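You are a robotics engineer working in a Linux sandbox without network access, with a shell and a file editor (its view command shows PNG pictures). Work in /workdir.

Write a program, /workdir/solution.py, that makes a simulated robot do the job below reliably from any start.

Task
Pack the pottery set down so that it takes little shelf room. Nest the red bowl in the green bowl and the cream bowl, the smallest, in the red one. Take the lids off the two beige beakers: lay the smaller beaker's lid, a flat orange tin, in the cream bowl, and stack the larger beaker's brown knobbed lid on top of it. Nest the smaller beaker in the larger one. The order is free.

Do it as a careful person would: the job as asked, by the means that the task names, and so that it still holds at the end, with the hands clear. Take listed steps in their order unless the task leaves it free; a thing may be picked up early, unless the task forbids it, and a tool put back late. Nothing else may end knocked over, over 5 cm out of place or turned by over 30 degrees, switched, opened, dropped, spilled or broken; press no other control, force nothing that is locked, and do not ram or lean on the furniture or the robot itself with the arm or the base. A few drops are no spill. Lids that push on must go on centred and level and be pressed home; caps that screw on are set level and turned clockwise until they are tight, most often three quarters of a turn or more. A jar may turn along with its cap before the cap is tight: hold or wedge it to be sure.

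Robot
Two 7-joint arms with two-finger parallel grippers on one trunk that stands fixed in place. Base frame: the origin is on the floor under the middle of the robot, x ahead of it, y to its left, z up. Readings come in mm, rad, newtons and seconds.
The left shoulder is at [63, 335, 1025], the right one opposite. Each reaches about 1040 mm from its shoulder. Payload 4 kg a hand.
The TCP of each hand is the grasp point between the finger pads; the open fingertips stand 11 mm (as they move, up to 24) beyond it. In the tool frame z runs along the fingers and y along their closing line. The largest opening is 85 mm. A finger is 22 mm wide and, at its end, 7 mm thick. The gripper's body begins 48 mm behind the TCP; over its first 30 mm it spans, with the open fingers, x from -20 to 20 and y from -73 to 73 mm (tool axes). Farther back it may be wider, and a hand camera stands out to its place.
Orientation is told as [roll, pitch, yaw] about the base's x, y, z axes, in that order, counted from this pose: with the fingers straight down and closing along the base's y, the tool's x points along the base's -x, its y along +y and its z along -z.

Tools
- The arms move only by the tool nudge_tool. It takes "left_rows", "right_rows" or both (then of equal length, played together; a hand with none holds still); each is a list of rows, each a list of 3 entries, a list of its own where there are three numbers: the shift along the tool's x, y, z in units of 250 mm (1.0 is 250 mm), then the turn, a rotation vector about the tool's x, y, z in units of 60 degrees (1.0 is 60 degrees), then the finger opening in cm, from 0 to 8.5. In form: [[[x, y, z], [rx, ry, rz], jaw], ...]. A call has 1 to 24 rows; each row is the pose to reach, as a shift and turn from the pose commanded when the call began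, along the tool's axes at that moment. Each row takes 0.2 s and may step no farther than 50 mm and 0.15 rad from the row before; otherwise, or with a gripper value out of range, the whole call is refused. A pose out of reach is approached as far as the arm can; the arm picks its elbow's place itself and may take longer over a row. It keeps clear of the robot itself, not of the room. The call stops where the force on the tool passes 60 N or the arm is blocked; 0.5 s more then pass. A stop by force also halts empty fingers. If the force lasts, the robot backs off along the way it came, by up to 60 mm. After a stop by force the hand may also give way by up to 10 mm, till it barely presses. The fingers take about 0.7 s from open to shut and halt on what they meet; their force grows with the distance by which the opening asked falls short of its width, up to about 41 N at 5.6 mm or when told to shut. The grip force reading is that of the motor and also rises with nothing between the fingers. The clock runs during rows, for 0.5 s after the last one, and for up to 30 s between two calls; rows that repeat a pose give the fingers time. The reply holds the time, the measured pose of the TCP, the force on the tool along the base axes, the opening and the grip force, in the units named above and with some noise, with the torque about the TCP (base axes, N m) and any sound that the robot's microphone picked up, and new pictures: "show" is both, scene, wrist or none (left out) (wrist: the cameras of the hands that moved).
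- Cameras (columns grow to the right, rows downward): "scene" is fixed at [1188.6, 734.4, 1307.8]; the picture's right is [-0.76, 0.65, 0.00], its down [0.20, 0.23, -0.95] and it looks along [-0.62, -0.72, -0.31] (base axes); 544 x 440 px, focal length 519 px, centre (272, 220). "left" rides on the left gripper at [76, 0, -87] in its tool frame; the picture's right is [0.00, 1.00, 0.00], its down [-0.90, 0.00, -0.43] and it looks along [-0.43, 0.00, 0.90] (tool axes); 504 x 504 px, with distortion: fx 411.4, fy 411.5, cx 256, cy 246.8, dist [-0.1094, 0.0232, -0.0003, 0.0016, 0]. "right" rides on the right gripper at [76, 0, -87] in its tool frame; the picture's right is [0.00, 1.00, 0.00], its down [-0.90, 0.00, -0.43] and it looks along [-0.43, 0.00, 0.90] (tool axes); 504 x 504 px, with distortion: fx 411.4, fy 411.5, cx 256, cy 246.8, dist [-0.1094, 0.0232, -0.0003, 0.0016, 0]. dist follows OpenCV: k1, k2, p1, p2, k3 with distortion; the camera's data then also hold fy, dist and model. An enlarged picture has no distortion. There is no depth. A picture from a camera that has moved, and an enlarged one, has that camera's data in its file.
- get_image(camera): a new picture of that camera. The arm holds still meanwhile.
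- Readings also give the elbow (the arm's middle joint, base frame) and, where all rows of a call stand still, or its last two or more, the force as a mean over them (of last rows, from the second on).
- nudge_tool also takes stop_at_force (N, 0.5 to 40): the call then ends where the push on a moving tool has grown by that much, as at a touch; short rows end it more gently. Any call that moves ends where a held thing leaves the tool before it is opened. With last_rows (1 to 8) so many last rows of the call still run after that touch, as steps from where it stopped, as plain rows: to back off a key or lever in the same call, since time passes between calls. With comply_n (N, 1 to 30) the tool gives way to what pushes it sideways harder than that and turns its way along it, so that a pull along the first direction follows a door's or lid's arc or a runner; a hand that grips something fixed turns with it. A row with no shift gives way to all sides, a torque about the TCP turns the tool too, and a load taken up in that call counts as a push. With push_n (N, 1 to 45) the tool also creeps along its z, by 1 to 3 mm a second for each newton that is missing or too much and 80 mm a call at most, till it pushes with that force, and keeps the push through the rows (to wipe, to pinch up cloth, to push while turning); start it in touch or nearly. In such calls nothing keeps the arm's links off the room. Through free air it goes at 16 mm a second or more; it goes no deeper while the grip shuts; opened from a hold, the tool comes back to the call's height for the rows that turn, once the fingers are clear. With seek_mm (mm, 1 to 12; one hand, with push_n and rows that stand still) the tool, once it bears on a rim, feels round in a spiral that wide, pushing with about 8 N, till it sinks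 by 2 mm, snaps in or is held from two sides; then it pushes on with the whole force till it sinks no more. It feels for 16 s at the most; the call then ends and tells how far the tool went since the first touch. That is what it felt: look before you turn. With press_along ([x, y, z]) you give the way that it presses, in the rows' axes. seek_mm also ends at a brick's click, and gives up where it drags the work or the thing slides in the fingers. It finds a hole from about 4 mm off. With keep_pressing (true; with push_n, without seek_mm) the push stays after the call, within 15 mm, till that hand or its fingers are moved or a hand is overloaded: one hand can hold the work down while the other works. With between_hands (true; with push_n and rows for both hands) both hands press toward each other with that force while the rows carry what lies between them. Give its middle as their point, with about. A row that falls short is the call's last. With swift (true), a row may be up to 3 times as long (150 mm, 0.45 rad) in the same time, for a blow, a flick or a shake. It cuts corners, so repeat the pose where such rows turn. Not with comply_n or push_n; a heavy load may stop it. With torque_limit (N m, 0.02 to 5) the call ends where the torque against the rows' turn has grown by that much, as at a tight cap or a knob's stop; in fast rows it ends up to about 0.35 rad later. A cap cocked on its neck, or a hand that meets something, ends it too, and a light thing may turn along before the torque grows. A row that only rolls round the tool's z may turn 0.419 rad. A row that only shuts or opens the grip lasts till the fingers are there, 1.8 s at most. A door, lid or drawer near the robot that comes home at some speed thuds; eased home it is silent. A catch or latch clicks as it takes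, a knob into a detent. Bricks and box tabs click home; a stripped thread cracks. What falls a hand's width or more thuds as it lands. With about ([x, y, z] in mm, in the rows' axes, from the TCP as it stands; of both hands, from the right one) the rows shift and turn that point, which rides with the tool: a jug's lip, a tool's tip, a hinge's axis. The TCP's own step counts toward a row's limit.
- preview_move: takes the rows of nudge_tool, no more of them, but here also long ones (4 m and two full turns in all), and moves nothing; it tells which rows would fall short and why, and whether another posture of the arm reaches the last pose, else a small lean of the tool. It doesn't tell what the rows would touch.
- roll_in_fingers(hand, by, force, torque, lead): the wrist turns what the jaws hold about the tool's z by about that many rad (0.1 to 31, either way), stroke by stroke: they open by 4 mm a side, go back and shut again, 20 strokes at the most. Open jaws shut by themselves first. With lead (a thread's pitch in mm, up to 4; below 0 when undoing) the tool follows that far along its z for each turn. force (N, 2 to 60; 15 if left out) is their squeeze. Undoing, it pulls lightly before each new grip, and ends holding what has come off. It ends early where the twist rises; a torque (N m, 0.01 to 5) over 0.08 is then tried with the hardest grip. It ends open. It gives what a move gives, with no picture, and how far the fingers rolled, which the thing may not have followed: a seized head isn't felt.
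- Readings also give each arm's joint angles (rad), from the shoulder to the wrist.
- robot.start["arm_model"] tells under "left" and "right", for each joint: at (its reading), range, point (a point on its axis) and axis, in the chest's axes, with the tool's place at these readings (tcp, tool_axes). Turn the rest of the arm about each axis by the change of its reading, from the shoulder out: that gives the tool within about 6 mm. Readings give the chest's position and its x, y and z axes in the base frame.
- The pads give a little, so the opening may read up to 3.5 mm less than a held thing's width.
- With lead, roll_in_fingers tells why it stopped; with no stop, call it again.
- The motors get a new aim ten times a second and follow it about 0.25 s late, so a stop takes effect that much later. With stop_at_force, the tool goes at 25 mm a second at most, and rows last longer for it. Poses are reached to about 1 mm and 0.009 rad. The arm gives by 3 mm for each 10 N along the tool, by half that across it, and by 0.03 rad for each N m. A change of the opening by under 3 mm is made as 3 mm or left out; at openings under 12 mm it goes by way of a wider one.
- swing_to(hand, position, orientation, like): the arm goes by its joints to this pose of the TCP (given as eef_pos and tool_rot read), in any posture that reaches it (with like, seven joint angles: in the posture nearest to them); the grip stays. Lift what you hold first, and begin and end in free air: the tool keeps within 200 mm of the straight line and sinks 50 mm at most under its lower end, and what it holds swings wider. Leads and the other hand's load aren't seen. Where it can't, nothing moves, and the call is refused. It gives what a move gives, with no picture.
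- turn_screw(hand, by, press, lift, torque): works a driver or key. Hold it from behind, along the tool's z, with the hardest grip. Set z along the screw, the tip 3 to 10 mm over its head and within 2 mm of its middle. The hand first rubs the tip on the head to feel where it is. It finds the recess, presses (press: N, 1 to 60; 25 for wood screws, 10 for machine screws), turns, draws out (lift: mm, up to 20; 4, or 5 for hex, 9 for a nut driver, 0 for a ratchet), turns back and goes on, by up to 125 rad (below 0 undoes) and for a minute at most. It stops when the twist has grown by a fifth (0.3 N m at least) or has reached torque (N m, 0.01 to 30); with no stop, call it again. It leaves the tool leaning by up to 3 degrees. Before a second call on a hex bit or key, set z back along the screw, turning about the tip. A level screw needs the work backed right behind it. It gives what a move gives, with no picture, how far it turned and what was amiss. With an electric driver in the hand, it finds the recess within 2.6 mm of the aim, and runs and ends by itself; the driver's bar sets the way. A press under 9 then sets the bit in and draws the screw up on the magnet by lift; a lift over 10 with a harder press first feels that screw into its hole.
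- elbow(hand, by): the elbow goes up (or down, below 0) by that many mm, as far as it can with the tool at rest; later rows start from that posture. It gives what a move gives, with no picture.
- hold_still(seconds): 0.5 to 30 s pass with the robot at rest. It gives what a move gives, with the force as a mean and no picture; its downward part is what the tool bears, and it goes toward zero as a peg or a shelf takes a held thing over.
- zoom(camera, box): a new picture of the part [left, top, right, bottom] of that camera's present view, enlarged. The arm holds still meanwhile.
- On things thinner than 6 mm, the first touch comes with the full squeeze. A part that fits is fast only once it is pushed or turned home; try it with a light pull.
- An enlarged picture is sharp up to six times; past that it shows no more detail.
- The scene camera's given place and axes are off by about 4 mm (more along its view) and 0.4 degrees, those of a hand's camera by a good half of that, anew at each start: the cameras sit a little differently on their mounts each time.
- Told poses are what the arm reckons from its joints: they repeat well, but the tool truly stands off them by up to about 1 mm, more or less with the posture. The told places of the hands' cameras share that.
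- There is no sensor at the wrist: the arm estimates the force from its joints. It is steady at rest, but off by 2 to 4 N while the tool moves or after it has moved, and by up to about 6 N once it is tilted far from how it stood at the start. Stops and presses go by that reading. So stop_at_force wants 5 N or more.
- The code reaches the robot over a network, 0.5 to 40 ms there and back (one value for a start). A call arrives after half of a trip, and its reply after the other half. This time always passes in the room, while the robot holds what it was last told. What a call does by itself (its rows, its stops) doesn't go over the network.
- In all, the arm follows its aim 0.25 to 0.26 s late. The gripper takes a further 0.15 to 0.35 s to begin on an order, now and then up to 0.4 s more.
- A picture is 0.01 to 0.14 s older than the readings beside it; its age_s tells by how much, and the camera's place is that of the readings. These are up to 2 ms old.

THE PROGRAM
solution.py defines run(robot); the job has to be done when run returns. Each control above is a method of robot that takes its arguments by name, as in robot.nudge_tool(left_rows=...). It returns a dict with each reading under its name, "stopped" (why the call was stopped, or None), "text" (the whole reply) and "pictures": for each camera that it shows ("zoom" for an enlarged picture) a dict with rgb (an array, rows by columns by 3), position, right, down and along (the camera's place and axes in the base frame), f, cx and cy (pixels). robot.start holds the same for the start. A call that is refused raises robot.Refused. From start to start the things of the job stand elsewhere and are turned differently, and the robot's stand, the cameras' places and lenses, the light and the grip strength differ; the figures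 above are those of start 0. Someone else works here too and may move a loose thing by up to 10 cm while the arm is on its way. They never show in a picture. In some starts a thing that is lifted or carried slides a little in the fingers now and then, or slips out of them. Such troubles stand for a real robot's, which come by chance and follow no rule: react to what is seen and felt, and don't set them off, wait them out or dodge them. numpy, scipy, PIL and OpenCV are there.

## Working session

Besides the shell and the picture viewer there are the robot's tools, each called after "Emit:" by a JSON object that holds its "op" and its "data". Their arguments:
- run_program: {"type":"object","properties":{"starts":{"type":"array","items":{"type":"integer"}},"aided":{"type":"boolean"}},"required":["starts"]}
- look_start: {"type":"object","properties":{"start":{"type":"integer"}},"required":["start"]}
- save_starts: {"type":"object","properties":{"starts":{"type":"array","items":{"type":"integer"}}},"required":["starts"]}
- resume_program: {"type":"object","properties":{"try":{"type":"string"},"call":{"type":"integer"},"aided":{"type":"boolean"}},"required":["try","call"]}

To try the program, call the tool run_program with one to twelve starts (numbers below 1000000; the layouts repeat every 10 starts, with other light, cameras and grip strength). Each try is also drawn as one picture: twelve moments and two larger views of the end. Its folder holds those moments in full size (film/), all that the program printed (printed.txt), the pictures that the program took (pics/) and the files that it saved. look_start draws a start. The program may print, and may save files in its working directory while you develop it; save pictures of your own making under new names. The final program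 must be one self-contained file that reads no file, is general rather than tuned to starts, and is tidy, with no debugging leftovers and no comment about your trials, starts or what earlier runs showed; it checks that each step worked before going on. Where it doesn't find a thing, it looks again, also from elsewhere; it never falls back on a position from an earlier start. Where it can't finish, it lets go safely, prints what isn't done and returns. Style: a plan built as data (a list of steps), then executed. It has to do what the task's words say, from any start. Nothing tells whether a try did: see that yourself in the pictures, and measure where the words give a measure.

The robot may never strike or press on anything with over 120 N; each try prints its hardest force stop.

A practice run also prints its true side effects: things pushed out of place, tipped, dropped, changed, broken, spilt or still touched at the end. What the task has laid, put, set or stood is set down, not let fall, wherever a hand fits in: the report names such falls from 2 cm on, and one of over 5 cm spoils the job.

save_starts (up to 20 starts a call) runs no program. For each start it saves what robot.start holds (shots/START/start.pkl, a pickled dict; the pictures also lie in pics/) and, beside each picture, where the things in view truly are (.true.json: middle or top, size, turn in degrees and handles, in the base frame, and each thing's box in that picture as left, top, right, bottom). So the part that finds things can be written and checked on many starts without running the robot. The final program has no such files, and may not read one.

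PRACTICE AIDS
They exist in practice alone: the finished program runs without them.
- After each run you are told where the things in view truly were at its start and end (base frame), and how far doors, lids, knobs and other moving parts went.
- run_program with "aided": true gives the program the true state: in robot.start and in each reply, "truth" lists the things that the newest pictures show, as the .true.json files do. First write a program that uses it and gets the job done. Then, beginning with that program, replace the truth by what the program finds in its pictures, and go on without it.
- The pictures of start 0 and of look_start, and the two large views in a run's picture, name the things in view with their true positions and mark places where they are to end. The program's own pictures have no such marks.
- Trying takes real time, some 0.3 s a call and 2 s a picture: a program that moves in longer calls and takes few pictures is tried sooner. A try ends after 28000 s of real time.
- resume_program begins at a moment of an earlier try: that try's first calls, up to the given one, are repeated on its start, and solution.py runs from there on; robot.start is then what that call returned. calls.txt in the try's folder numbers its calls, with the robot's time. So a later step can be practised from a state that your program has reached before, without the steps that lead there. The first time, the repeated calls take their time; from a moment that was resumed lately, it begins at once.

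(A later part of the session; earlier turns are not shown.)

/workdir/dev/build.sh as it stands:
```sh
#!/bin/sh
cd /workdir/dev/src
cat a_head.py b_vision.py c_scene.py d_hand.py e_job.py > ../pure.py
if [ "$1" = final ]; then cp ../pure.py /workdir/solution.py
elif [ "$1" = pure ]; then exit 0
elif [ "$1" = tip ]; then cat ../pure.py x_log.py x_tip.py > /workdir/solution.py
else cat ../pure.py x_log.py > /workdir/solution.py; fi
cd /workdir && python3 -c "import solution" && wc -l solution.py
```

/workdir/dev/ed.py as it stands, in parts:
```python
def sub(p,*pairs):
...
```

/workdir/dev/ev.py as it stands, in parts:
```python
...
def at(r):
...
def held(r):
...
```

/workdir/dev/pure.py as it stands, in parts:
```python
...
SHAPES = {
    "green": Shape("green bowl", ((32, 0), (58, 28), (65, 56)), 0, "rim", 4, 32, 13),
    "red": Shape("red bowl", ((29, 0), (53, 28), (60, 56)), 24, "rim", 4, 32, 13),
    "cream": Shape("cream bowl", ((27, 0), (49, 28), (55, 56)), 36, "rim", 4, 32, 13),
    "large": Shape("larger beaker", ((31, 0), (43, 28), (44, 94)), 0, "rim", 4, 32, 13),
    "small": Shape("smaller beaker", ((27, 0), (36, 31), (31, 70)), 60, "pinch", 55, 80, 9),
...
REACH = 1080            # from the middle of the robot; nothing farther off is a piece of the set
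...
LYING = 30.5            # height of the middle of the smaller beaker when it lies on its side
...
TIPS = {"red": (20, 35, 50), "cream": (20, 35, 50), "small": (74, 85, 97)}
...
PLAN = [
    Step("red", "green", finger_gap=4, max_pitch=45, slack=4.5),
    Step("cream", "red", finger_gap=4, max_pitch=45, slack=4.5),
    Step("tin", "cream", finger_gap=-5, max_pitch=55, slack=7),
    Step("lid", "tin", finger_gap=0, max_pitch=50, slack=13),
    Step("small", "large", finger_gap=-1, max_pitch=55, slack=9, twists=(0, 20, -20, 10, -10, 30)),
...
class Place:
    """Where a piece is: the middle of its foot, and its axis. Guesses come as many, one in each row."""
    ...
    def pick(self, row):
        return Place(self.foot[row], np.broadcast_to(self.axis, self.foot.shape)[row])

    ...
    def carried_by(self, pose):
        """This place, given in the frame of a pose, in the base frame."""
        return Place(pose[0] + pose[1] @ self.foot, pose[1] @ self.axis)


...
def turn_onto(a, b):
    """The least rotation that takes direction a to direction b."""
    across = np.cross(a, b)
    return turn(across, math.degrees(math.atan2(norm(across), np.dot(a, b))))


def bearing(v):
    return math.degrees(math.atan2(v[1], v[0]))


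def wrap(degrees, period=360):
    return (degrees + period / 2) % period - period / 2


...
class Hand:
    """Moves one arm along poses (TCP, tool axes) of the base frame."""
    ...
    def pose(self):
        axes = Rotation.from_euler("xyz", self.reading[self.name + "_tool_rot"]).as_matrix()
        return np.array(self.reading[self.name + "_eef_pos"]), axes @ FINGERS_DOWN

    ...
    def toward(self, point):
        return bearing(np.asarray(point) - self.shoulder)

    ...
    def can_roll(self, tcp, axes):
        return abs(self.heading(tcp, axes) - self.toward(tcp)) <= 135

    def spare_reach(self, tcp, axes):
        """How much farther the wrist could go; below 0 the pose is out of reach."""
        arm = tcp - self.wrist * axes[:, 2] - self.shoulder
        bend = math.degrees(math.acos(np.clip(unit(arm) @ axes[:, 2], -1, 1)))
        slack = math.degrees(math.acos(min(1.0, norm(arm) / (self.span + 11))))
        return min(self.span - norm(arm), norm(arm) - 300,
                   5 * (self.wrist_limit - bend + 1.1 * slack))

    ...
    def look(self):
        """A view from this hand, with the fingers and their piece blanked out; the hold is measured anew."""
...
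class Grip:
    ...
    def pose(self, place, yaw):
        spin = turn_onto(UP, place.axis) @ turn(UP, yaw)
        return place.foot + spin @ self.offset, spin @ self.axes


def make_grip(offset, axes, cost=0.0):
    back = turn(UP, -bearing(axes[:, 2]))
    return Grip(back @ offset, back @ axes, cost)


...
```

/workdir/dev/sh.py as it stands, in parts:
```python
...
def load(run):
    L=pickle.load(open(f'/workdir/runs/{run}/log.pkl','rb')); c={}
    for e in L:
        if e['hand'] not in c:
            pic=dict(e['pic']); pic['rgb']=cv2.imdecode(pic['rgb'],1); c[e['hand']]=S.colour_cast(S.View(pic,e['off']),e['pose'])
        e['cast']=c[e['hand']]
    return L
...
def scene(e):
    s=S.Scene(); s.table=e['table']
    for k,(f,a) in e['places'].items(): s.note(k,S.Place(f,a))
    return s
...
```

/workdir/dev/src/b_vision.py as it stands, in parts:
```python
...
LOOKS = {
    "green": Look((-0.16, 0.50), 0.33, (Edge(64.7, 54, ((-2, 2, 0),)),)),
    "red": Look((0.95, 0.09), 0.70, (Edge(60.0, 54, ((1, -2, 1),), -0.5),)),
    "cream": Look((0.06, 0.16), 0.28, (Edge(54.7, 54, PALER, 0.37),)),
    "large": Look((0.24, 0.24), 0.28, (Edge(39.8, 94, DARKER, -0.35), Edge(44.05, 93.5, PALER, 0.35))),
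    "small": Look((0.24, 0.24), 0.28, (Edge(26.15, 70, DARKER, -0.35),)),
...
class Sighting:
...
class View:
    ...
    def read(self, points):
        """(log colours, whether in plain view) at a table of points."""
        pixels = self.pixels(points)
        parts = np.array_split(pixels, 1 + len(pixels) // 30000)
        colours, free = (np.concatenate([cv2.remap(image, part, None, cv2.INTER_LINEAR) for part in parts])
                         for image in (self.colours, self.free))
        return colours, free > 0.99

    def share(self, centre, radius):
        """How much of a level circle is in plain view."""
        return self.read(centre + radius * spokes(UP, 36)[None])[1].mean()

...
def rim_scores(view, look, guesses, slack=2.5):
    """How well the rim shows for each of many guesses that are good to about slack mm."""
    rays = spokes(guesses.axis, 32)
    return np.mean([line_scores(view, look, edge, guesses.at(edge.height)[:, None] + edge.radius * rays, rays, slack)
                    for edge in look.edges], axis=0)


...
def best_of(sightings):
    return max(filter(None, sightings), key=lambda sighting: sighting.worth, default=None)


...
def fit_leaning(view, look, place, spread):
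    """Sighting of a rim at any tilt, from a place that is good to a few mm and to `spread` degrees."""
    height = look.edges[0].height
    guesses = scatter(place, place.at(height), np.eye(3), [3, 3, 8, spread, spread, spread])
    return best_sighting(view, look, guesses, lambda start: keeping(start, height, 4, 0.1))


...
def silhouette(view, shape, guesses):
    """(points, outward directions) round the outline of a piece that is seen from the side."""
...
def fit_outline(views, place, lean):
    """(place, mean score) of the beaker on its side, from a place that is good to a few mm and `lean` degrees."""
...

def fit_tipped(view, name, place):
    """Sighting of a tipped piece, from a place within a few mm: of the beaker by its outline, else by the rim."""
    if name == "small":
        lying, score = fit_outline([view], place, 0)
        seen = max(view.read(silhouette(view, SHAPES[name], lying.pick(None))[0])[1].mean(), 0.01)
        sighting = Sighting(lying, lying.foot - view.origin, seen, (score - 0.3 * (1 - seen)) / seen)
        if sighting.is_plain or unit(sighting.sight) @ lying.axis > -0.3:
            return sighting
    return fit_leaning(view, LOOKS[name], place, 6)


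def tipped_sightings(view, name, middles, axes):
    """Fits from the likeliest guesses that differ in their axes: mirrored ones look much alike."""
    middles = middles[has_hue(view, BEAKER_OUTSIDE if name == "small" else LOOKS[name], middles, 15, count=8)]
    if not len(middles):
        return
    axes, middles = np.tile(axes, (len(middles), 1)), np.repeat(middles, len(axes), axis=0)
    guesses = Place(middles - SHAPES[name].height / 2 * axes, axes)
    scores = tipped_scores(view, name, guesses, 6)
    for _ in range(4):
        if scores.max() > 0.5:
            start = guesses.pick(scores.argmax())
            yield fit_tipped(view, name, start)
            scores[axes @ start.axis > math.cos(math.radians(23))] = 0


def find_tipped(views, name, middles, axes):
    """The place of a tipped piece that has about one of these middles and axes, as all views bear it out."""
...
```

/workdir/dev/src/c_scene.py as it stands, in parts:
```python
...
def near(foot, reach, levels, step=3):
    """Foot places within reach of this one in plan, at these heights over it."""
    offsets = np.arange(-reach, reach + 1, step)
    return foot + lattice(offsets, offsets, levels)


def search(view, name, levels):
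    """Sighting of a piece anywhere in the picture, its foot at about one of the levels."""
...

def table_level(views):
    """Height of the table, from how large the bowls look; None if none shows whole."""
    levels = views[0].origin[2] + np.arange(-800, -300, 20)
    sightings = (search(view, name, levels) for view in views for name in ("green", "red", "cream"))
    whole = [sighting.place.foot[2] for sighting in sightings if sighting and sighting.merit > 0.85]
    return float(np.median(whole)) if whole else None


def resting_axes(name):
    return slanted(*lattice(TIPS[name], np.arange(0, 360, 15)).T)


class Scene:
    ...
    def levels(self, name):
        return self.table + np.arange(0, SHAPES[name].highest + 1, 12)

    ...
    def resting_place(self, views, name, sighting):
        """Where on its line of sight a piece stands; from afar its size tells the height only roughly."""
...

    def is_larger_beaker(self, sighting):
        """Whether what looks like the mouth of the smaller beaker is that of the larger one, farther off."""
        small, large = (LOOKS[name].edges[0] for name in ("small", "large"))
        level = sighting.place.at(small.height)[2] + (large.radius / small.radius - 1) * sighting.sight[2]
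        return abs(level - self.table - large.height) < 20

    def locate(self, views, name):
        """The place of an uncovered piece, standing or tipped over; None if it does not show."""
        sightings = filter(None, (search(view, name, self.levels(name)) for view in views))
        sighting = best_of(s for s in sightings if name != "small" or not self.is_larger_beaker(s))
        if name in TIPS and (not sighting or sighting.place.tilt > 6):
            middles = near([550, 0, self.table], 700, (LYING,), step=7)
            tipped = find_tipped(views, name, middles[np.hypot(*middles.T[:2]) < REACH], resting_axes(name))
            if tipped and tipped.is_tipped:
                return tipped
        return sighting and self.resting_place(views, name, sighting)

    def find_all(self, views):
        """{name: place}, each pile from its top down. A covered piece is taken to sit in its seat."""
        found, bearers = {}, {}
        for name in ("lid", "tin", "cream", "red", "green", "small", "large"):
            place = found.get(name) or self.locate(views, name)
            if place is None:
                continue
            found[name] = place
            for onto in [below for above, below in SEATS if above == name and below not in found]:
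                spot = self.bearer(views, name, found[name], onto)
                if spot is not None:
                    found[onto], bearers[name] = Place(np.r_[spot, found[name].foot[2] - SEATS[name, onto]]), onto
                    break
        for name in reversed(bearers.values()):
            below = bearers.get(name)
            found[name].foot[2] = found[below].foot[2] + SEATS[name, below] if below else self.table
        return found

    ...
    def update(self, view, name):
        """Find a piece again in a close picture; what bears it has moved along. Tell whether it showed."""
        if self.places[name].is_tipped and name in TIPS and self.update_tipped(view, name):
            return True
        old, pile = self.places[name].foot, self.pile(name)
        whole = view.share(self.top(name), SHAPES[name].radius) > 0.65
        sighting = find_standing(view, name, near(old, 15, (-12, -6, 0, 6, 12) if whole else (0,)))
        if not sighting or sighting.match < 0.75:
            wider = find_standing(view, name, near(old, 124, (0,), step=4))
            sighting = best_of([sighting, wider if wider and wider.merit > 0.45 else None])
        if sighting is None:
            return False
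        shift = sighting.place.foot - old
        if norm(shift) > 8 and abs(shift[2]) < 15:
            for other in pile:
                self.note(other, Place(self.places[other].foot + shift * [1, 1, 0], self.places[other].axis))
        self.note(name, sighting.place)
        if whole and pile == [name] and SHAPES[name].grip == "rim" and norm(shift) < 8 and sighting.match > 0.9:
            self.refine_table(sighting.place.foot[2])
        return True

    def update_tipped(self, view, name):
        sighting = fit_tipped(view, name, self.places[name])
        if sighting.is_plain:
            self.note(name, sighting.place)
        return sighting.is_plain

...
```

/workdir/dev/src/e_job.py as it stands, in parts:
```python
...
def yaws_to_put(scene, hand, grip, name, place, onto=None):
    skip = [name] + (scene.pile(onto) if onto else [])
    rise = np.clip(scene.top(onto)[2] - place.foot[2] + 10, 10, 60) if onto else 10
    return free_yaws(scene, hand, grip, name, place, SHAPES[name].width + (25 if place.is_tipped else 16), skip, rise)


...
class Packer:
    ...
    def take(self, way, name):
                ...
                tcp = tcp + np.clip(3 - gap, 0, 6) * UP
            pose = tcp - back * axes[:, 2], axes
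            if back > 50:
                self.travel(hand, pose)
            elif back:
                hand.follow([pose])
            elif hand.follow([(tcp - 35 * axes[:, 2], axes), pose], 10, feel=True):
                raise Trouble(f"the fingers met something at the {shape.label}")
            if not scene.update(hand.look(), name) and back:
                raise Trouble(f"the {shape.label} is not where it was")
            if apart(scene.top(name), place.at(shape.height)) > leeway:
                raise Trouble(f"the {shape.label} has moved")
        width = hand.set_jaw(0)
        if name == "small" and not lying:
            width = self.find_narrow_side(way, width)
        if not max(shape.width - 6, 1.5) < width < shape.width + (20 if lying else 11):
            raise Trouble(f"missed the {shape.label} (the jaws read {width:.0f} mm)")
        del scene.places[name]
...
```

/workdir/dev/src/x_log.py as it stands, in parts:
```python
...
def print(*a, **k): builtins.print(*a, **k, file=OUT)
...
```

View /tmp/m.png

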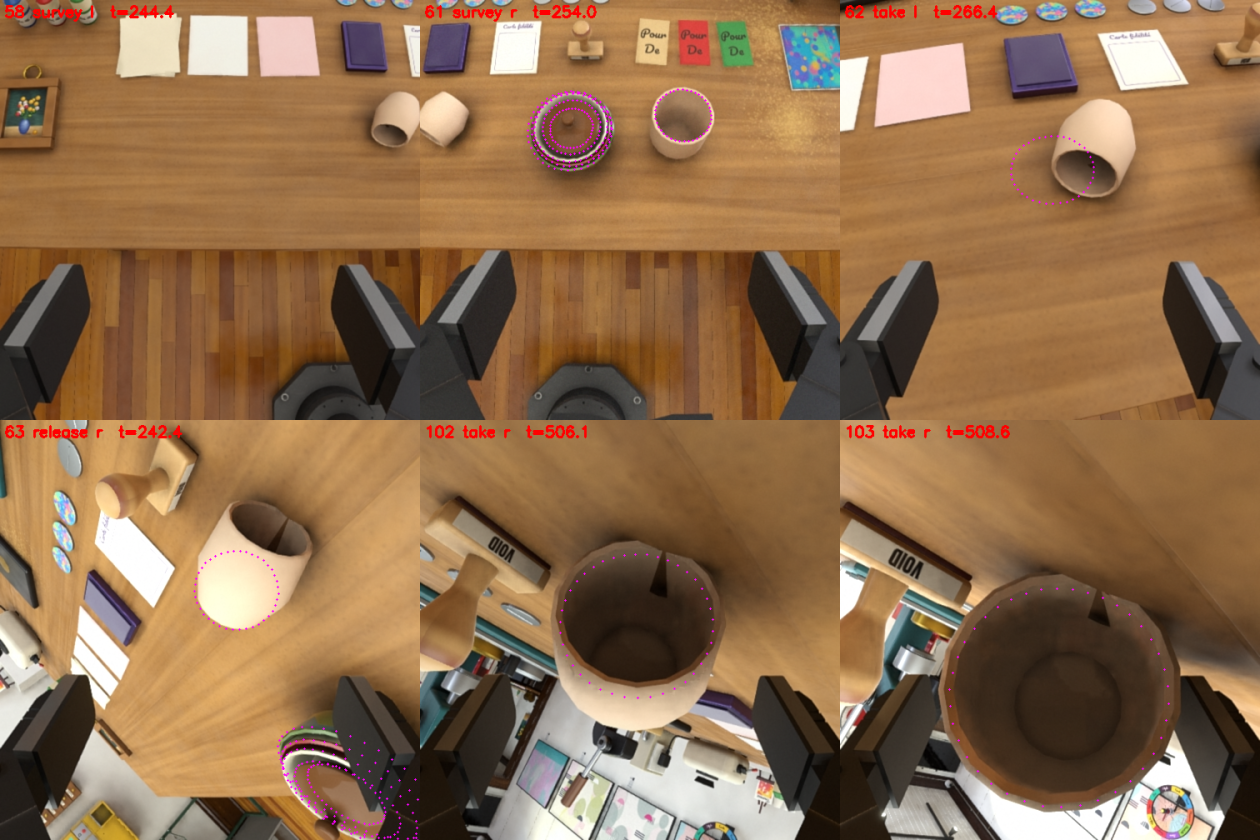

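```bash
cd /workdir/dev; cat > /tmp/e11.py <<'E'
import sys; sys.path.insert(0,'/workdir/dev')
from ed import sub
sub('b_vision.py',(('def fit_tipped','def tipped_sightings'),'''def fit_tipped(view, name, place):
    """Sighting of a tipped piece, from a place within a few mm: of a bowl by its rim, of the beaker by its outline."""
    if name != "small":
        return fit_leaning(view, LOOKS[name], place, 6)
    place, score = fit_outline([view], place, 0)
    seen = max(view.read(silhouette(view, SHAPES[name], place.pick(None))[0])[1].mean(), 0.01)
    return Sighting(place, place.foot - view.origin, seen, (score - 0.3 * (1 - seen)) / seen)


'''))
sub('c_scene.py',(('    def is_larger_beaker','    def locate'),''),
(('        sightings = filter(None, (search','    def find_all'),'''        sightings = list(filter(None, (search(view, name, self.levels(name)) for view in views)))
        sighting = best_of(sighting for sighting in sightings if is_borne_out(views, name, sighting.place))
        if name in TIPS and (not sighting or sighting.place.tilt > 6):
            middles = near([550, 0, self.table], 700, (LYING,), step=7)
            tipped = find_tipped(views, name, middles[np.hypot(*middles.T[:2]) < REACH], resting_axes(name))
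            if tipped and tipped.is_tipped:
                return tipped
        sighting = sighting or best_of(sightings)
        return sighting and self.resting_place(views, name, sighting)

'''),
('''def table_level(views):''','''def is_borne_out(views, name, place):
    """Whether most of the views that take in the rim of a piece show it about there."""
    shape, guesses = SHAPES[name], Place(near(place.foot, 9, (-8, 0, 8)), place.axis)
    shown = [rim_scores(view, LOOKS[name], guesses).max() > 0.45
             for view in views if view.share(place.at(shape.height), shape.radius) > 0.6]
    return np.mean(shown or 1) > 0.5


def table_level(views):'''),
('''        if self.places[name].is_tipped and name in TIPS and self.update_tipped(view, name):
            return True
''','''        if self.places[name].is_tipped and name in TIPS:
            return self.update_tipped(view, name)
'''))
sub('e_job.py',('''            if not scene.update(hand.look(), name) and back:
''','''            if not scene.update(hand.look(), name) and back > (50 if place.is_tipped else 0):
'''))
E
python3 /tmp/e11.py; ./build.sh pure; cat ev.py
```

```text
"""python3 ev.py mode runs... : mode in at, held, survey"""
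from sh import *
import glob,os,multiprocessing as mp
cv2.setNumThreads(1)
def tplace(T,n): return S.Place(np.array(T[n]['centre'])-S.SHAPES[n].height/2*S.UP)
def err(T,n,p): return p.at(S.SHAPES[n].height/2)-np.array(T[n]['centre'])
def tscene(e):
    sc=S.Scene(); sc.table=850.
    for n in S.SHAPES:
        if n in e['truth'] and n!=e['holding']: sc.note(n,tplace(e['truth'],n))
    return sc
def at(r):
    out=[]; L=load(r); rng=np.random.default_rng(1)
    for i,e in enumerate(L[:85]):
        if e['kind'] not in('take','bring','release','inspect') or (e['kind']=='take' and e['holding']) or (e['kind']=='bring' and L[i+1]['kind']=='lower'): continue
        v=None; sc0=tscene(e)
        for n in sc0.places:
            if n not in e['now'] or sc0.above(n) or e['now'][n]['tilt']>20: continue
            if n=='large' and 'small' in sc0.pile(n): continue
            if v is None: v,_=view(e)
            top=sc0.top(n); 
            if S.norm(top-v.origin)>330 or v.share(top,S.SHAPES[n].radius)<0.25: continue
            sc=tscene(e); sc.places[n].foot+=rng.normal(size=3)*[2,2,1]
            ok=sc.update(v,n); out.append((n+('/p' if len(sc0.pile(n))>1 else ''),r,i,err(e['truth'],n,sc.places[n]) if ok else None,v.share(top,S.SHAPES[n].radius)))
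    return out
def held(r):
    out=[]; L=load(r)
    for i,e in enumerate(L[:85]):
        n=e['holding']
        if not n or n not in e['now']: continue
        if L[i-1]['holding']!=n: last=S.Place(*e['gripped'])
        pic=dict(e['pic']); pic['rgb']=cv2.imdecode(pic['rgb'],1); v=S.View(pic,e['off'],e['cast']); v.hide_fingers(e['pose'],e['width'])
        s=S.find_held(v,n,e['pose'],S.Place(*e['gripped']).carried_by(e['pose']),last.carried_by(e['pose']))
        if s: last=s.place.seen_from(e['pose'])
        out.append((n,r,i,s and err(e['truth'],n,s.place),s and s.match))
    return out
def survey(r):
    out=[]; L=load(r); i=0; k=0
    while i<len(L)-3 and k<3:
        if all(e['kind']=='survey' for e in L[i:i+4]) and (i==0 or L[i-1]['kind']!='survey'):
            sc=S.Scene()
            if i:
                sc=scene(L[i])
            sc.read_survey([view(e)[0] for e in L[i:i+4]]); T=L[i+3]['truth']; k+=1
            out+=[(n,r,i,err(T,n,sc.places[n]) if n in sc.places else None,0) for n in S.SHAPES if n in T and T[n]['tilt']<30]
        i+=1
    return out
if __name__=='__main__':
    runs=[os.path.basename(os.path.dirname(p)) for a in sys.argv[2:] for p in sorted(glob.glob(f'/workdir/runs/{a}*/log.pkl'))]
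    with mp.Pool(2) as P: R=sum(P.map(globals()[sys.argv[1]],runs,1),[])
    lim={'at':4.5,'held':6,'survey':8}[sys.argv[1]]
    for n in sorted({x[0] for x in R}):
        X=[x for x in R if x[0]==n]; E=np.array([x[3] for x in X if x[3] is not None]); bad=[x for x in X if x[3] is None or S.norm(x[3])>lim]
        print(f'{n:8} n {len(X)} lost {len(X)-len(E)} mean {np.round(E.mean(0),1)} rms {np.round(np.sqrt((E**2).mean(0)),1)} bad {len(bad)}:',*[f"{x[1].replace('_start','/')}#{x[2]}"+('' if x[3] is None else '('+','.join('%.0f'%q for q in x[3])+')') for x in bad[:7]])
```

```bash
cd /workdir/dev; time python3 ev.py survey 024 026 027
```

```text
cream    n 57 lost 0 mean [0.2 0.6 0.7] rms [1.6 1.3 2. ] bad 0:
green    n 61 lost 0 mean [ 0.2  0.8 -0.1] rms [1.1 1.7 0.9] bad 0:
large    n 61 lost 0 mean [ 0.6  0.8 -0.4] rms [1.4 1.8 2.3] bad 1: 024/102#6(6,6,-17)
lid      n 61 lost 0 mean [ 0.6  0.6 -0.1] rms [1.4 1.6 2.5] bad 1: 024/102#6(6,6,-17)
red      n 60 lost 0 mean [0.  0.5 0.4] rms [1.2 1.5 1.1] bad 0:
small    n 51 lost 0 mean [ 0.6  0.3 -0.3] rms [2.5 1.6 2.7] bad 1: 024/102#6(12,-3,-17)
tin      n 61 lost 0 mean [ 0.5  0.2 -0.2] rms [2.1 1.5 2.5] bad 1: 024/102#6(12,-3,-17)
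real	5m17.465s
user	9m9.192s
sys	0m55.921s
```

```bash
cd /workdir/dev; ./build.sh
```

```text
1623 solution.py
```

Emit:
{"op": "run_program", "data": {"starts": [140,141,142,143,144,145,146,147,148,149,153,103], "aided": true}}

```text
start 140: the program ran to its end; ended at 220 s after 153 calls; force stops 0; side effects: none; picture: runs/028_start140/film.png
truly, at the start (base frame, mm): stoneware bowl middle [641.0, 11.0, 878.0], turned 156.0 degrees; stoneware bowl middle [809.0, -210.0, 878.0], turned -13.0 degrees; stoneware bowl middle [689.0, 364.0, 878.0], turned 147.0 degrees; tin of encaustic wax middle [846.0, -31.0, 935.0], turned 38.0 degrees; teapot lid middle [656.0, -272.0, 964.0], turned -64.0 degrees; bisque beaker middle [846.0, -31.0, 885.0], turned 38.0 degrees; bisque beaker middle [656.0, -272.0, 897.0], turned -64.0 degrees
truly, at the end (base frame, mm): stoneware bowl middle [808.0, -211.0, 884.0], turned 140.0 degrees; stoneware bowl middle [808.0, -210.0, 878.0], turned 6.0 degrees; stoneware bowl middle [808.0, -211.0, 890.0], turned 141.0 degrees; tin of encaustic wax middle [808.0, -211.0, 895.0], turned 20.0 degrees; teapot lid middle [809.0, -212.0, 930.0], turned -62.0 degrees; bisque beaker middle [655.0, -273.0, 892.0], turned 1.0 degrees; bisque beaker middle [655.0, -273.0, 897.0], turned -66.0 degrees
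red:r0  #5 take red d 22,-52,0 tilt 0 err -1,3,0
Looking again: the red bowl has moved.
red:r0  #17 check red -1,-1,8 done False
red:r0 cream:l45 tin:r35 lid:r20 small:r35 The set is packed.

start 141: the program ran to its end; ended at 187 s after 139 calls; force stops 0; side effects: none; picture: runs/028_start141/film.png
truly, at the start (base frame, mm): stoneware bowl middle [678.0, 171.0, 878.0], turned -109.0 degrees; stoneware bowl middle [799.0, -67.0, 878.0], turned 66.0 degrees; stoneware bowl middle [787.0, 482.0, 878.0], turned 137.0 degrees; tin of encaustic wax middle [861.0, 103.0, 935.0], turned -103.0 degrees; teapot lid middle [805.0, -236.0, 964.0], turned -94.0 degrees; bisque beaker middle [861.0, 103.0, 885.0], turned -103.0 degrees; bisque beaker middle [805.0, -236.0, 897.0], turned -94.0 degrees
truly, at the end (base frame, mm): stoneware bowl middle [799.0, -69.0, 884.0], turned -111.0 degrees; stoneware bowl middle [799.0, -69.0, 878.0], turned 65.0 degrees; stoneware bowl middle [799.0, -69.0, 890.0], turned 65.0 degrees; tin of encaustic wax middle [799.0, -69.0, 896.0], turned -115.0 degrees; teapot lid middle [798.0, -68.0, 931.0], turned -81.0 degrees; bisque beaker middle [802.0, -236.0, 891.0], turned -97.0 degrees; bisque beaker middle [802.0, -236.0, 897.0], turned -93.0 degrees
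red:r0  #11 check red -1,-1,8 done False
red:r0 cream:l25 tin:l35 lid:r25 small:r45 The set is packed.

start 142: the program ran to its end; ended at 175 s after 128 calls; force stops 0; side effects: none; picture: runs/028_start142/film.png
truly, at the start (base frame, mm): stoneware bowl middle [656.0, 128.0, 878.0], turned 66.0 degrees; stoneware bowl middle [812.0, -158.0, 878.0], turned -6.0 degrees; stoneware bowl middle [625.0, 341.0, 878.0], turned 19.0 degrees; tin of encaustic wax middle [827.0, 78.0, 935.0], turned 121.0 degrees; teapot lid middle [798.0, -320.0, 964.0], turned -154.0 degrees; bisque beaker middle [827.0, 78.0, 885.0], turned 121.0 degrees; bisque beaker middle [798.0, -320.0, 897.0], turned -154.0 degrees
truly, at the end (base frame, mm): stoneware bowl middle [812.0, -159.0, 884.0], turned 43.0 degrees; stoneware bowl middle [812.0, -159.0, 878.0], turned -5.0 degrees; stoneware bowl middle [812.0, -159.0, 890.0], turned -45.0 degrees; tin of encaustic wax middle [812.0, -159.0, 895.0], turned 101.0 degrees; teapot lid middle [813.0, -159.0, 930.0], turned -142.0 degrees; bisque beaker middle [796.0, -319.0, 892.0], turned 140.0 degrees; bisque beaker middle [797.0, -319.0, 897.0], turned -153.0 degrees
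red:r0 cream:r30 tin:r40 lid:r20 small:r35 The set is packed.

start 143: the program ran to its end; ended at 198 s after 141 calls; force stops 0; side effects: none; picture: runs/028_start143/film.png
truly, at the start (base frame, mm): stoneware bowl middle [649.0, 222.0, 878.0], turned 133.0 degrees; stoneware bowl middle [661.0, -18.0, 878.0], turned -126.0 degrees; stoneware bowl middle [714.0, 579.0, 878.0], turned 36.0 degrees; tin of encaustic wax middle [809.0, 31.0, 935.0], turned -158.0 degrees; teapot lid middle [764.0, -417.0, 964.0], turned 19.0 degrees; bisque beaker middle [809.0, 31.0, 885.0], turned -158.0 degrees; bisque beaker middle [764.0, -417.0, 897.0], turned 19.0 degrees
truly, at the end (base frame, mm): stoneware bowl middle [657.0, -19.0, 884.0], turned 101.0 degrees; stoneware bowl middle [657.0, -18.0, 878.0], turned -124.0 degrees; stoneware bowl middle [657.0, -19.0, 890.0], turned 10.0 degrees; tin of encaustic wax middle [657.0, -19.0, 895.0], turned -162.0 degrees; teapot lid middle [658.0, -18.0, 930.0], turned 55.0 degrees; bisque beaker middle [762.0, -418.0, 892.0], turned -169.0 degrees; bisque beaker middle [762.0, -418.0, 897.0], turned 19.0 degrees
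red:l0  #11 check red 0,0,10 done False
red:r0 cream:l0 tin:l30 lid:r15 small:r30 The set is packed.

start 144: the program ran to its end; ended at 264 s after 189 calls; force stops 0; side effects: none; picture: runs/028_start144/film.png
truly, at the start (base frame, mm): stoneware bowl middle [791.0, 299.0, 878.0], turned 8.0 degrees; stoneware bowl middle [736.0, -68.0, 878.0], turned -97.0 degrees; stoneware bowl middle [798.0, 518.0, 878.0], turned -52.0 degrees; tin of encaustic wax middle [884.0, -12.0, 935.0], turned 89.0 degrees; teapot lid middle [656.0, -439.0, 964.0], turned -71.0 degrees; bisque beaker middle [884.0, -12.0, 885.0], turned 89.0 degrees; bisque beaker middle [656.0, -439.0, 897.0], turned -71.0 degrees
truly, at the end (base frame, mm): stoneware bowl middle [732.0, -69.0, 884.0], turned -6.0 degrees; stoneware bowl middle [733.0, -69.0, 878.0], turned -97.0 degrees; stoneware bowl middle [733.0, -68.0, 890.0], turned -49.0 degrees; tin of encaustic wax middle [733.0, -68.0, 895.0], turned 95.0 degrees; teapot lid middle [732.0, -69.0, 930.0], turned -40.0 degrees; bisque beaker middle [654.0, -439.0, 892.0], turned 53.0 degrees; bisque beaker middle [653.0, -439.0, 897.0], turned -69.0 degrees
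red:l0 cream:l0 Looking again: the hand cannot put the cream bowl there as it holds it.
cream:l0 Looking again: the hand cannot put the cream bowl there as it holds it.
cream:l0  #39 check cream 0,1,9 done False
cream:r0 tin:r40 lid:r15 small:r40 The set is packed.

start 145: the program ran to its end; ended at 188 s after 129 calls; force stops 0; side effects: none; picture: runs/028_start145/film.png
truly, at the start (base frame, mm): stoneware bowl middle [777.0, 125.0, 878.0], turned -15.0 degrees; stoneware bowl middle [797.0, -77.0, 878.0], turned 18.0 degrees; stoneware bowl middle [724.0, 441.0, 878.0], turned 61.0 degrees; tin of encaustic wax middle [950.0, 20.0, 935.0], turned -90.0 degrees; teapot lid middle [727.0, -297.0, 964.0], turned 163.0 degrees; bisque beaker middle [950.0, 20.0, 885.0], turned -90.0 degrees; bisque beaker middle [727.0, -297.0, 897.0], turned 163.0 degrees
truly, at the end (base frame, mm): stoneware bowl middle [797.0, -77.0, 884.0], turned -29.0 degrees; stoneware bowl middle [797.0, -77.0, 878.0], turned 18.0 degrees; stoneware bowl middle [797.0, -77.0, 890.0], turned 19.0 degrees; teapot lid middle [797.0, -76.0, 930.0], turned 179.0 degrees; bisque beaker middle [728.0, -297.0, 892.0], turned -131.0 degrees; bisque beaker middle [728.0, -297.0, 897.0], turned 159.0 degrees
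red:l25 cream:l30 tin:l55 lid:r25 small:l55 The set is packed.

start 146: the program ran to its end; ended at 213 s after 147 calls; force stops 0; side effects: none; picture: runs/028_start146/film.png
truly, at the start (base frame, mm): stoneware bowl middle [715.0, 110.0, 878.0], turned 2.0 degrees; stoneware bowl middle [832.0, -76.0, 878.0], turned 81.0 degrees; stoneware bowl middle [836.0, 282.0, 878.0], turned -179.0 degrees; tin of encaustic wax middle [881.0, 73.0, 935.0], turned 100.0 degrees; teapot lid middle [683.0, -234.0, 964.0], turned -4.0 degrees; bisque beaker middle [881.0, 73.0, 885.0], turned 100.0 degrees; bisque beaker middle [683.0, -234.0, 897.0], turned -4.0 degrees
truly, at the end (base frame, mm): stoneware bowl middle [832.0, -79.0, 884.0], turned -7.0 degrees; stoneware bowl middle [832.0, -79.0, 878.0], turned 81.0 degrees; stoneware bowl middle [832.0, -79.0, 890.0], turned 129.0 degrees; tin of encaustic wax middle [832.0, -79.0, 895.0], turned 94.0 degrees; teapot lid middle [832.0, -79.0, 930.0], turned 5.0 degrees; bisque beaker middle [682.0, -233.0, 892.0], turned 56.0 degrees; bisque beaker middle [682.0, -232.0, 897.0], turned -3.0 degrees
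red:r15 cream:l35  #19 check cream 2,0,9 done False
cream:r20 tin:l40 lid:r30 small:l35 The set is packed.

start 147: the program ran to its end; ended at 171 s after 123 calls; force stops 0; side effects: none; picture: runs/028_start147/film.png
truly, at the start (base frame, mm): stoneware bowl middle [785.0, 176.0, 878.0], turned 132.0 degrees; stoneware bowl middle [694.0, -32.0, 878.0], turned 159.0 degrees; stoneware bowl middle [805.0, 525.0, 878.0], turned 69.0 degrees; tin of encaustic wax middle [895.0, -20.0, 935.0], turned 19.0 degrees; teapot lid middle [678.0, -212.0, 964.0], turned -91.0 degrees; bisque beaker middle [895.0, -20.0, 885.0], turned 19.0 degrees; bisque beaker middle [678.0, -212.0, 897.0], turned -91.0 degrees
truly, at the end (base frame, mm): stoneware bowl middle [691.0, -32.0, 884.0], turned 118.0 degrees; stoneware bowl middle [691.0, -32.0, 878.0], turned 164.0 degrees; stoneware bowl middle [691.0, -33.0, 890.0], turned 29.0 degrees; tin of encaustic wax middle [691.0, -33.0, 895.0], turned 12.0 degrees; teapot lid middle [692.0, -31.0, 930.0], turned -75.0 degrees; bisque beaker middle [676.0, -213.0, 892.0], turned 29.0 degrees; bisque beaker middle [675.0, -214.0, 897.0], turned -92.0 degrees
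red:l0 cream:l0 tin:l45 lid:r10 small:r40 The set is packed.

start 148: the program ran to its end; ended at 199 s after 134 calls; force stops 0; side effects: none; picture: runs/028_start148/film.png
truly, at the start (base frame, mm): stoneware bowl middle [701.0, 50.0, 878.0], turned -1.0 degrees; stoneware bowl middle [827.0, -124.0, 878.0], turned -25.0 degrees; stoneware bowl middle [763.0, 309.0, 878.0], turned 166.0 degrees; tin of encaustic wax middle [883.0, 176.0, 935.0], turned 82.0 degrees; teapot lid middle [832.0, -299.0, 964.0], turned 75.0 degrees; bisque beaker middle [883.0, 176.0, 885.0], turned 82.0 degrees; bisque beaker middle [832.0, -299.0, 897.0], turned 75.0 degrees
truly, at the end (base frame, mm): stoneware bowl middle [827.0, -124.0, 884.0], turned -19.0 degrees; stoneware bowl middle [827.0, -124.0, 878.0], turned -24.0 degrees; stoneware bowl middle [827.0, -124.0, 890.0], turned 163.0 degrees; tin of encaustic wax middle [827.0, -124.0, 895.0], turned 62.0 degrees; teapot lid middle [828.0, -125.0, 930.0], turned 87.0 degrees; bisque beaker middle [829.0, -298.0, 892.0], turned 63.0 degrees; bisque beaker middle [828.0, -298.0, 897.0], turned 71.0 degrees
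red:r0 cream:l40  #13 take cream d 60,-4,0 tilt 0 err 1,-2,1
Looking again: the cream bowl has moved.
cream:l40 tin:l45 lid:r25 small:r55 The set is packed.

start 149: the program ran to its end; ended at 224 s after 168 calls; force stops 0; side effects: none; picture: runs/028_start149/film.png
truly, at the start (base frame, mm): stoneware bowl middle [653.0, 132.0, 878.0], turned 26.0 degrees; stoneware bowl middle [765.0, -187.0, 878.0], turned 78.0 degrees; stoneware bowl middle [776.0, 336.0, 878.0], turned -122.0 degrees; tin of encaustic wax middle [850.0, -29.0, 935.0], turned 89.0 degrees; teapot lid middle [820.0, -371.0, 964.0], turned -140.0 degrees; bisque beaker middle [850.0, -29.0, 885.0], turned 89.0 degrees; bisque beaker middle [820.0, -371.0, 897.0], turned -140.0 degrees
truly, at the end (base frame, mm): stoneware bowl middle [762.0, -190.0, 884.0], turned 23.0 degrees; stoneware bowl middle [762.0, -190.0, 878.0], turned 70.0 degrees; stoneware bowl middle [762.0, -191.0, 890.0], turned -160.0 degrees; tin of encaustic wax middle [762.0, -191.0, 895.0], turned 78.0 degrees; teapot lid middle [762.0, -189.0, 930.0], turned -125.0 degrees; bisque beaker middle [818.0, -369.0, 891.0], turned 87.0 degrees; bisque beaker middle [818.0, -370.0, 897.0], turned -142.0 degrees
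truly, parts that move: bag sealer timer dial turns from 0 (shut) to 180 (open) degrees: 0 at the start, 0 to 0 on the way, 0 at the end; bag sealer arm turns from 0 (shut) to 20 (open) degrees: -0 at the start, -0 to -0 on the way, -0 at the end
red:r0  #11 check red -1,-1,9 done False
red:r0  #17 check red 0,0,10 done False
red:r0 cream:l35  #25 take cream NOT FOUND
Looking again: the cream bowl is not where it was.
cream:r40 tin:r35 lid:r20 small:r35 The set is packed.

start 153: the program ran to its end; ended at 202 s after 141 calls; force stops 0; side effects: none; picture: runs/028_start153/film.png
truly, at the start (base frame, mm): stoneware bowl middle [649.0, 222.0, 878.0], turned 133.0 degrees; stoneware bowl middle [661.0, -18.0, 878.0], turned -126.0 degrees; stoneware bowl middle [714.0, 579.0, 878.0], turned 36.0 degrees; tin of encaustic wax middle [809.0, 31.0, 935.0], turned -158.0 degrees; teapot lid middle [764.0, -417.0, 964.0], turned 19.0 degrees; bisque beaker middle [809.0, 31.0, 885.0], turned -158.0 degrees; bisque beaker middle [764.0, -417.0, 897.0], turned 19.0 degrees
truly, at the end (base frame, mm): stoneware bowl middle [656.0, -19.0, 884.0], turned 104.0 degrees; stoneware bowl middle [656.0, -19.0, 878.0], turned -120.0 degrees; stoneware bowl middle [656.0, -19.0, 890.0], turned 11.0 degrees; tin of encaustic wax middle [656.0, -19.0, 896.0], turned -169.0 degrees; teapot lid middle [658.0, -17.0, 931.0], turned 55.0 degrees; bisque beaker middle [762.0, -417.0, 892.0], turned -170.0 degrees; bisque beaker middle [761.0, -417.0, 897.0], turned 17.0 degrees
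truly, parts that move: bag sealer arm turns from 0 (shut) to 20 (open) degrees: -0 at the start, -0 to -0 on the way, -0 at the end
red:l0  #11 check red -2,-1,11 done False
red:r0 cream:l0 tin:l25 lid:r15 small:r30  #48 held small d 2,0,-7 tilt 1 err 2,0,-8 w 55.1
The set is packed.

start 103: the program ran to its end; ended at 233 s after 162 calls; force stops 0; side effects: none; picture: runs/028_start103/film.png
truly, at the start (base frame, mm): stoneware bowl middle [649.0, 222.0, 878.0], turned 133.0 degrees; stoneware bowl middle [661.0, -18.0, 878.0], turned -126.0 degrees; stoneware bowl middle [714.0, 579.0, 878.0], turned 36.0 degrees; tin of encaustic wax middle [809.0, 31.0, 935.0], turned -158.0 degrees; teapot lid middle [764.0, -417.0, 964.0], turned 19.0 degrees; bisque beaker middle [809.0, 31.0, 885.0], turned -158.0 degrees; bisque beaker middle [764.0, -417.0, 897.0], turned 19.0 degrees
truly, at the end (base frame, mm): stoneware bowl middle [656.0, -19.0, 884.0], turned 103.0 degrees; stoneware bowl middle [656.0, -19.0, 878.0], turned -122.0 degrees; stoneware bowl middle [657.0, -19.0, 890.0], turned 62.0 degrees; tin of encaustic wax middle [656.0, -19.0, 895.0], turned -170.0 degrees; teapot lid middle [658.0, -18.0, 930.0], turned 49.0 degrees; bisque beaker middle [762.0, -417.0, 892.0], turned -169.0 degrees; bisque beaker middle [763.0, -416.0, 897.0], turned 20.0 degrees
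red:l0  #7 held red d 0,13,-2 tilt 1 err 2,6,-3 w 5.1
 #11 check red -1,-2,11 done False
red:r0 cream:l0 Looking again: the cream bowl slipped out of the fingers.
cream:l0 tin:l30 lid:r15 small:r30 The set is packed.
```

```bash
cd /workdir/dev; cat > d9.py <<'E'
from sh import *
import glob
for p in sorted(sum((glob.glob(f'/workdir/runs/{a}*/log.pkl') for a in sys.argv[1:]),[])):
    L=pickle.load(open(p,'rb')); out=[]
    for n in('green','large'):
        last=first=None
        for i,e in enumerate(L):
            if n in e['now']:
                t=e['now'][n]; y=t.get('turn',t.get('yaw',t.get('turned')))
                if last is not None and abs(S.wrap(y-last))>5: out.append(f"{n}#{i}{e['kind']}:{e['holding']} {S.wrap(y-last):.0f}")
                last=y
    if out: print(p.split('/')[3],*out,sep=' | ')
E
python3 -c "
import pickle;L=pickle.load(open('/workdir/runs/028_start140/log.pkl','rb'));print(L[0]['now'].popitem())"; python3 d9.py 022 023 024 027 028; cat > /tmp/q.py <<'E'
from sh import *
import types
st=pickle.load(open('/workdir/shots/4/start.pkl','rb')); R=types.SimpleNamespace(start=st); h=S.Hand(R,'left')
L=load('028_start144')
for i,e in enumerate(L):
    if e['holding']=='cream' and e['kind']=='take':
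        sc=scene(e); held=S.Place(*e['held']); pose=e['pose']
        axes=S.turn_onto(held.carried_by(pose).axis,S.UP)@pose[1]; g=S.make_grip(-axes@held.foot,axes)
        seat=sc.seat(S.PLAN[1]); print(i,'tilt',held.carried_by(pose).tilt,np.round(g.offset),np.round(g.axes[:,2],2),np.round(g.axes[:,0],2),len(S.yaws_to_put(sc,h,g,'cream',seat,'red')), [ (round(h.spare_reach(*g.pose(seat,h.toward(seat.foot)+a))),int(h.can_roll(*g.pose(seat,h.toward(seat.foot)+a)))) for a in range(-100,101,20)])
E
python3 /tmp/q.py 2>&1 || PYTHONPATH=. python3 /tmp/q.py
```

```text
('large', {'name': 'bisque beaker', 'centre': [656.0, -272.0, 897.0], 'size': [89.0, 77.0, 94.0], 'yaw': -64.0, 'tilt': 0, 'foot_top_z': [850.0, 944.0]})
022_start69 | green#16lower:red 13 | large#50release:None 6
022_start80 | green#15take:red -6
023_start70 | green#15take:red -6
023_start88 | green#16lower:red 10
024_start102 | green#27take:red 11 | green#28lower:red -7 | green#33take:red 7 | green#34lower:red -10 | green#39take:red -25 | green#40lower:red -14 | green#45take:red -8 | green#46lower:red 13 | green#51take:red 12 | green#52lower:red 15 | green#57take:red 14 | green#58lower:red -15 | green#75take:red -10 | green#76lower:red 13 | green#81take:red 11 | green#82lower:red -8 | green#87take:red 7 | green#88lower:red 22 | green#93take:red -9 | green#94lower:red -15 | green#99take:red -9 | green#105take:red -20 | green#106lower:red 18 | green#124lower:red -22 | green#130lower:red 11 | green#136lower:red -18 | green#141take:red 8 | green#142lower:red -12 | green#147take:red -18 | green#148lower:red -14
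024_start108 | green#23take:cream 9
024_start109 | large#55lower:small -7
024_start110 | green#15take:red -8
027_start129 | large#81lower:small -6
027_start131 | green#33take:cream -8
027_start134 | green#32lower:red 11
027_start135 | green#33take:cream -10
028_start140 | green#22lower:red 18
028_start149 | green#21take:red -14
Traceback (most recent call last):
  File "/tmp/q.py", line 1, in <module>
    from sh import *
ModuleNotFoundError: No module named 'sh'Traceback (most recent call last):
  File "/tmp/q.py", line 1, in <module>
    from sh import *
  File "/workdir/dev/sh.py", line 2, in <module>
    import sys, pickle, cv2, numpy as np
ModuleNotFoundError: No module named 'cv2'
```

```bash
cd /workdir/dev; cp /tmp/q.py q.py; python3 q.py; cat > d10.py <<'E'
from sh import *
for a in sys.argv[1:]:
    r,i0,i1=a.split(':'); L=pickle.load(open(f'/workdir/runs/{r}/log.pkl','rb')); print(r)
    for i in range(int(i0),int(i1)+1):
        e=L[i]; T=e['truth']; g=T['green']; 
        print('  ',i,e['kind'],'w',e['width'],'green',g['yaw'],*[f"| {n} {T[n]['yaw']} rel {S.wrap(T[n]['yaw']-g['yaw'],45):.0f} d {np.array(T[n]['centre'])-g['centre']}" for n in ('red',)])
E
python3 d10.py 028_start140:20:23 027_start134:30:33 022_start69:14:17 028_start149:14:23
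```

```text
15 tilt 0.7382355687406247 [-52.  -3.  69.] [ 0.2  -0.   -0.98] [ 0.08 -1.    0.02] 4 [(-104, 0), (-67, 0), (-30, 0), (1, 1), (21, 1), (27, 1), (18, 1), (-4, 1), (-36, 1), (-73, 1), (-110, 1)]
25 tilt 2.711493511456183 [-49. -19.  69.] [ 0.18 -0.   -0.98] [ 0.21 -0.98  0.04] 0 [(-88, 0), (-52, 0), (-20, 0), (5, 1), (18, 1), (18, 1), (4, 1), (-21, 1), (-54, 1), (-89, 1), (-123, 1)]
35 tilt 0.19483067357737327 [-53.  -2.  68.] [ 0.21 -0.   -0.98] [-0.01 -1.   -0.  ] 5 [(-106, 0), (-67, 0), (-29, 0), (3, 1), (25, 1), (32, 1), (23, 1), (0, 1), (-33, 1), (-72, 1), (-111, 1)]
43 tilt 1.992561289816478 [-53.   0.  67.] [ 0.2   0.   -0.98] [-0.01 -1.   -0.  ] 5 [(-108, 0), (-69, 0), (-31, 0), (2, 1), (24, 1), (32, 1), (24, 1), (2, 1), (-31, 1), (-69, 1), (-107, 1)]
028_start140
   20 take w 31.9 green -11.0 | red 138.0 rel 14 d [-1.  0. 14.]
   21 take w 4.0 green -12.0 | red 128.0 rel 5 d [-1. -1. 24.]
   22 lower w 4.0 green 6.0 | red 146.0 rel 5 d [-1.  2. 13.]
   23 release w 84.9 green 6.0 | red 142.0 rel 1 d [ 0. -1.  6.]
027_start134
   30 take w 31.6 green -96.0 | red 101.0 rel 17 d [-1.  0. 15.]
   31 take w 4.8 green -98.0 | red 92.0 rel 10 d [-1.  1. 27.]
   32 lower w 4.8 green -87.0 | red 108.0 rel 15 d [-1.  1. 16.]
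   33 release w 85.2 green -87.0 | red 107.0 rel 14 d [-1.  0. 14.]
022_start69
   14 take w 32.3 green 78.0 | red 0.0 rel 12 d [ 0.  0. 12.]
   15 take w 4.0 green 79.0 | red -10.0 rel 1 d [ 0. -1. 23.]
   16 lower w 4.0 green 92.0 | red 10.0 rel 8 d [-1.  0. 12.]
   17 release w 85.1 green 92.0 | red 3.0 rel 1 d [0. 0. 6.]
028_start149
   14 take w 32.4 green 78.0 | red 3.0 rel 15 d [-1. -1. 15.]
   15 take w 6.0 green 77.0 | red -4.0 rel 9 d [-1.  0. 28.]
   16 lower w 6.0 green 79.0 | red 14.0 rel -20 d [ 0.  1. 17.]
   17 release w 85.2 green 79.0 | red 14.0 rel -20 d [-1.  0. 16.]
   18 take w 32.4 green 79.0 | red 14.0 rel -20 d [-1.  0. 16.]
   19 take w 32.4 green 79.0 | red 14.0 rel -20 d [-1.  0. 16.]
   20 take w 32.4 green 79.0 | red 14.0 rel -20 d [-1.  0. 16.]
   21 take w 3.6 green 65.0 | red 5.0 rel -15 d [ 0.  0. 30.]
   22 lower w 3.6 green 69.0 | red 24.0 rel 0 d [ 1.  5. 17.]
   23 release w 85.2 green 70.0 | red 23.0 rel -2 d [ 0. -1.  6.]
```

```bash
cd /workdir/dev; cat > d11.py <<'E'
from sh import *
import glob
X=[];Y=[]
for p in sorted(sum((glob.glob(f'/workdir/runs/{a}*/log.pkl') for a in sys.argv[1:]),[])):
    if '024_start102' in p: continue
    L=pickle.load(open(p,'rb'))
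    for i,e in enumerate(L[:-1]):
        n=e['holding']
        if n in('red','cream') and e['kind']=='lower' and n in e['now']:
            o='green' if n=='red' else 'red'; r=L[i+1]
            X.append((e['width'],S.wrap(e['now'][n]['yaw']-S.bearing(e['pose'][1][:,1]),45)))
            if r['kind']=='release' and n in r['now'] and o in r['now']: Y.append((abs(S.wrap(e['now'][n]['yaw']-e['truth'][o]['yaw'],45)),r['now'][n]['centre'][2]-r['now'][o]['centre'][2]-6,S.wrap(r['now'][n]['yaw']-e['now'][n]['yaw'])))
X=np.array(X)
for a,b in((0,4.3),(4.3,5),(5,5.6),(5.6,6.2),(6.2,7),(7,8),(8,12)):
    m=(X[:,0]>=a)&(X[:,0]<b); print(a,b,m.sum(),np.sort(np.round(X[m,1]).astype(int)).tolist() if m.sum()<40 else np.percentile(X[m,1],[0,5,25,50,75,95,100]).round())
Y=np.array(Y)
for a in range(0,24,3):
    m=(Y[:,0]>=a)&(Y[:,0]<a+3); print(a,m.sum(),'perched',(Y[m,1]>3).sum())
print('turn on perching',np.percentile(Y[Y[:,1]>3,2],[0,5,50,95,100]))
E
python3 d11.py 022 023 024 026 027 028
```

```text
0 4.3 85 [-22. -22. -22.  22.  22.  22.  22.]
4.3 5 19 [-22, -21, -21, -21, -21, -21, -20, -20, 19, 19, 21, 21, 21, 21, 22, 22, 22, 22, 22]
5 5.6 12 [-19, -19, -19, -18, 18, 18, 19, 19, 19, 19, 19, 20]
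5.6 6.2 8 [-17, -17, -16, 16, 17, 17, 18, 18]
6.2 7 6 [-14, 10, 14, 14, 15, 16]
7 8 17 [-13, -12, -12, -11, -11, -11, -10, -10, -8, 6, 8, 8, 11, 11, 11, 12, 12]
8 12 15 [-9, -8, -8, -8, -7, -6, -2, -2, -2, 2, 3, 4, 4, 5, 6]
0 28 perched 0
3 32 perched 0
6 26 perched 0
9 16 perched 0
12 22 perched 7
15 13 perched 11
18 9 perched 9
21 16 perched 16
turn on perching [-2.  -1.9  0.   1.9  5. ]
```

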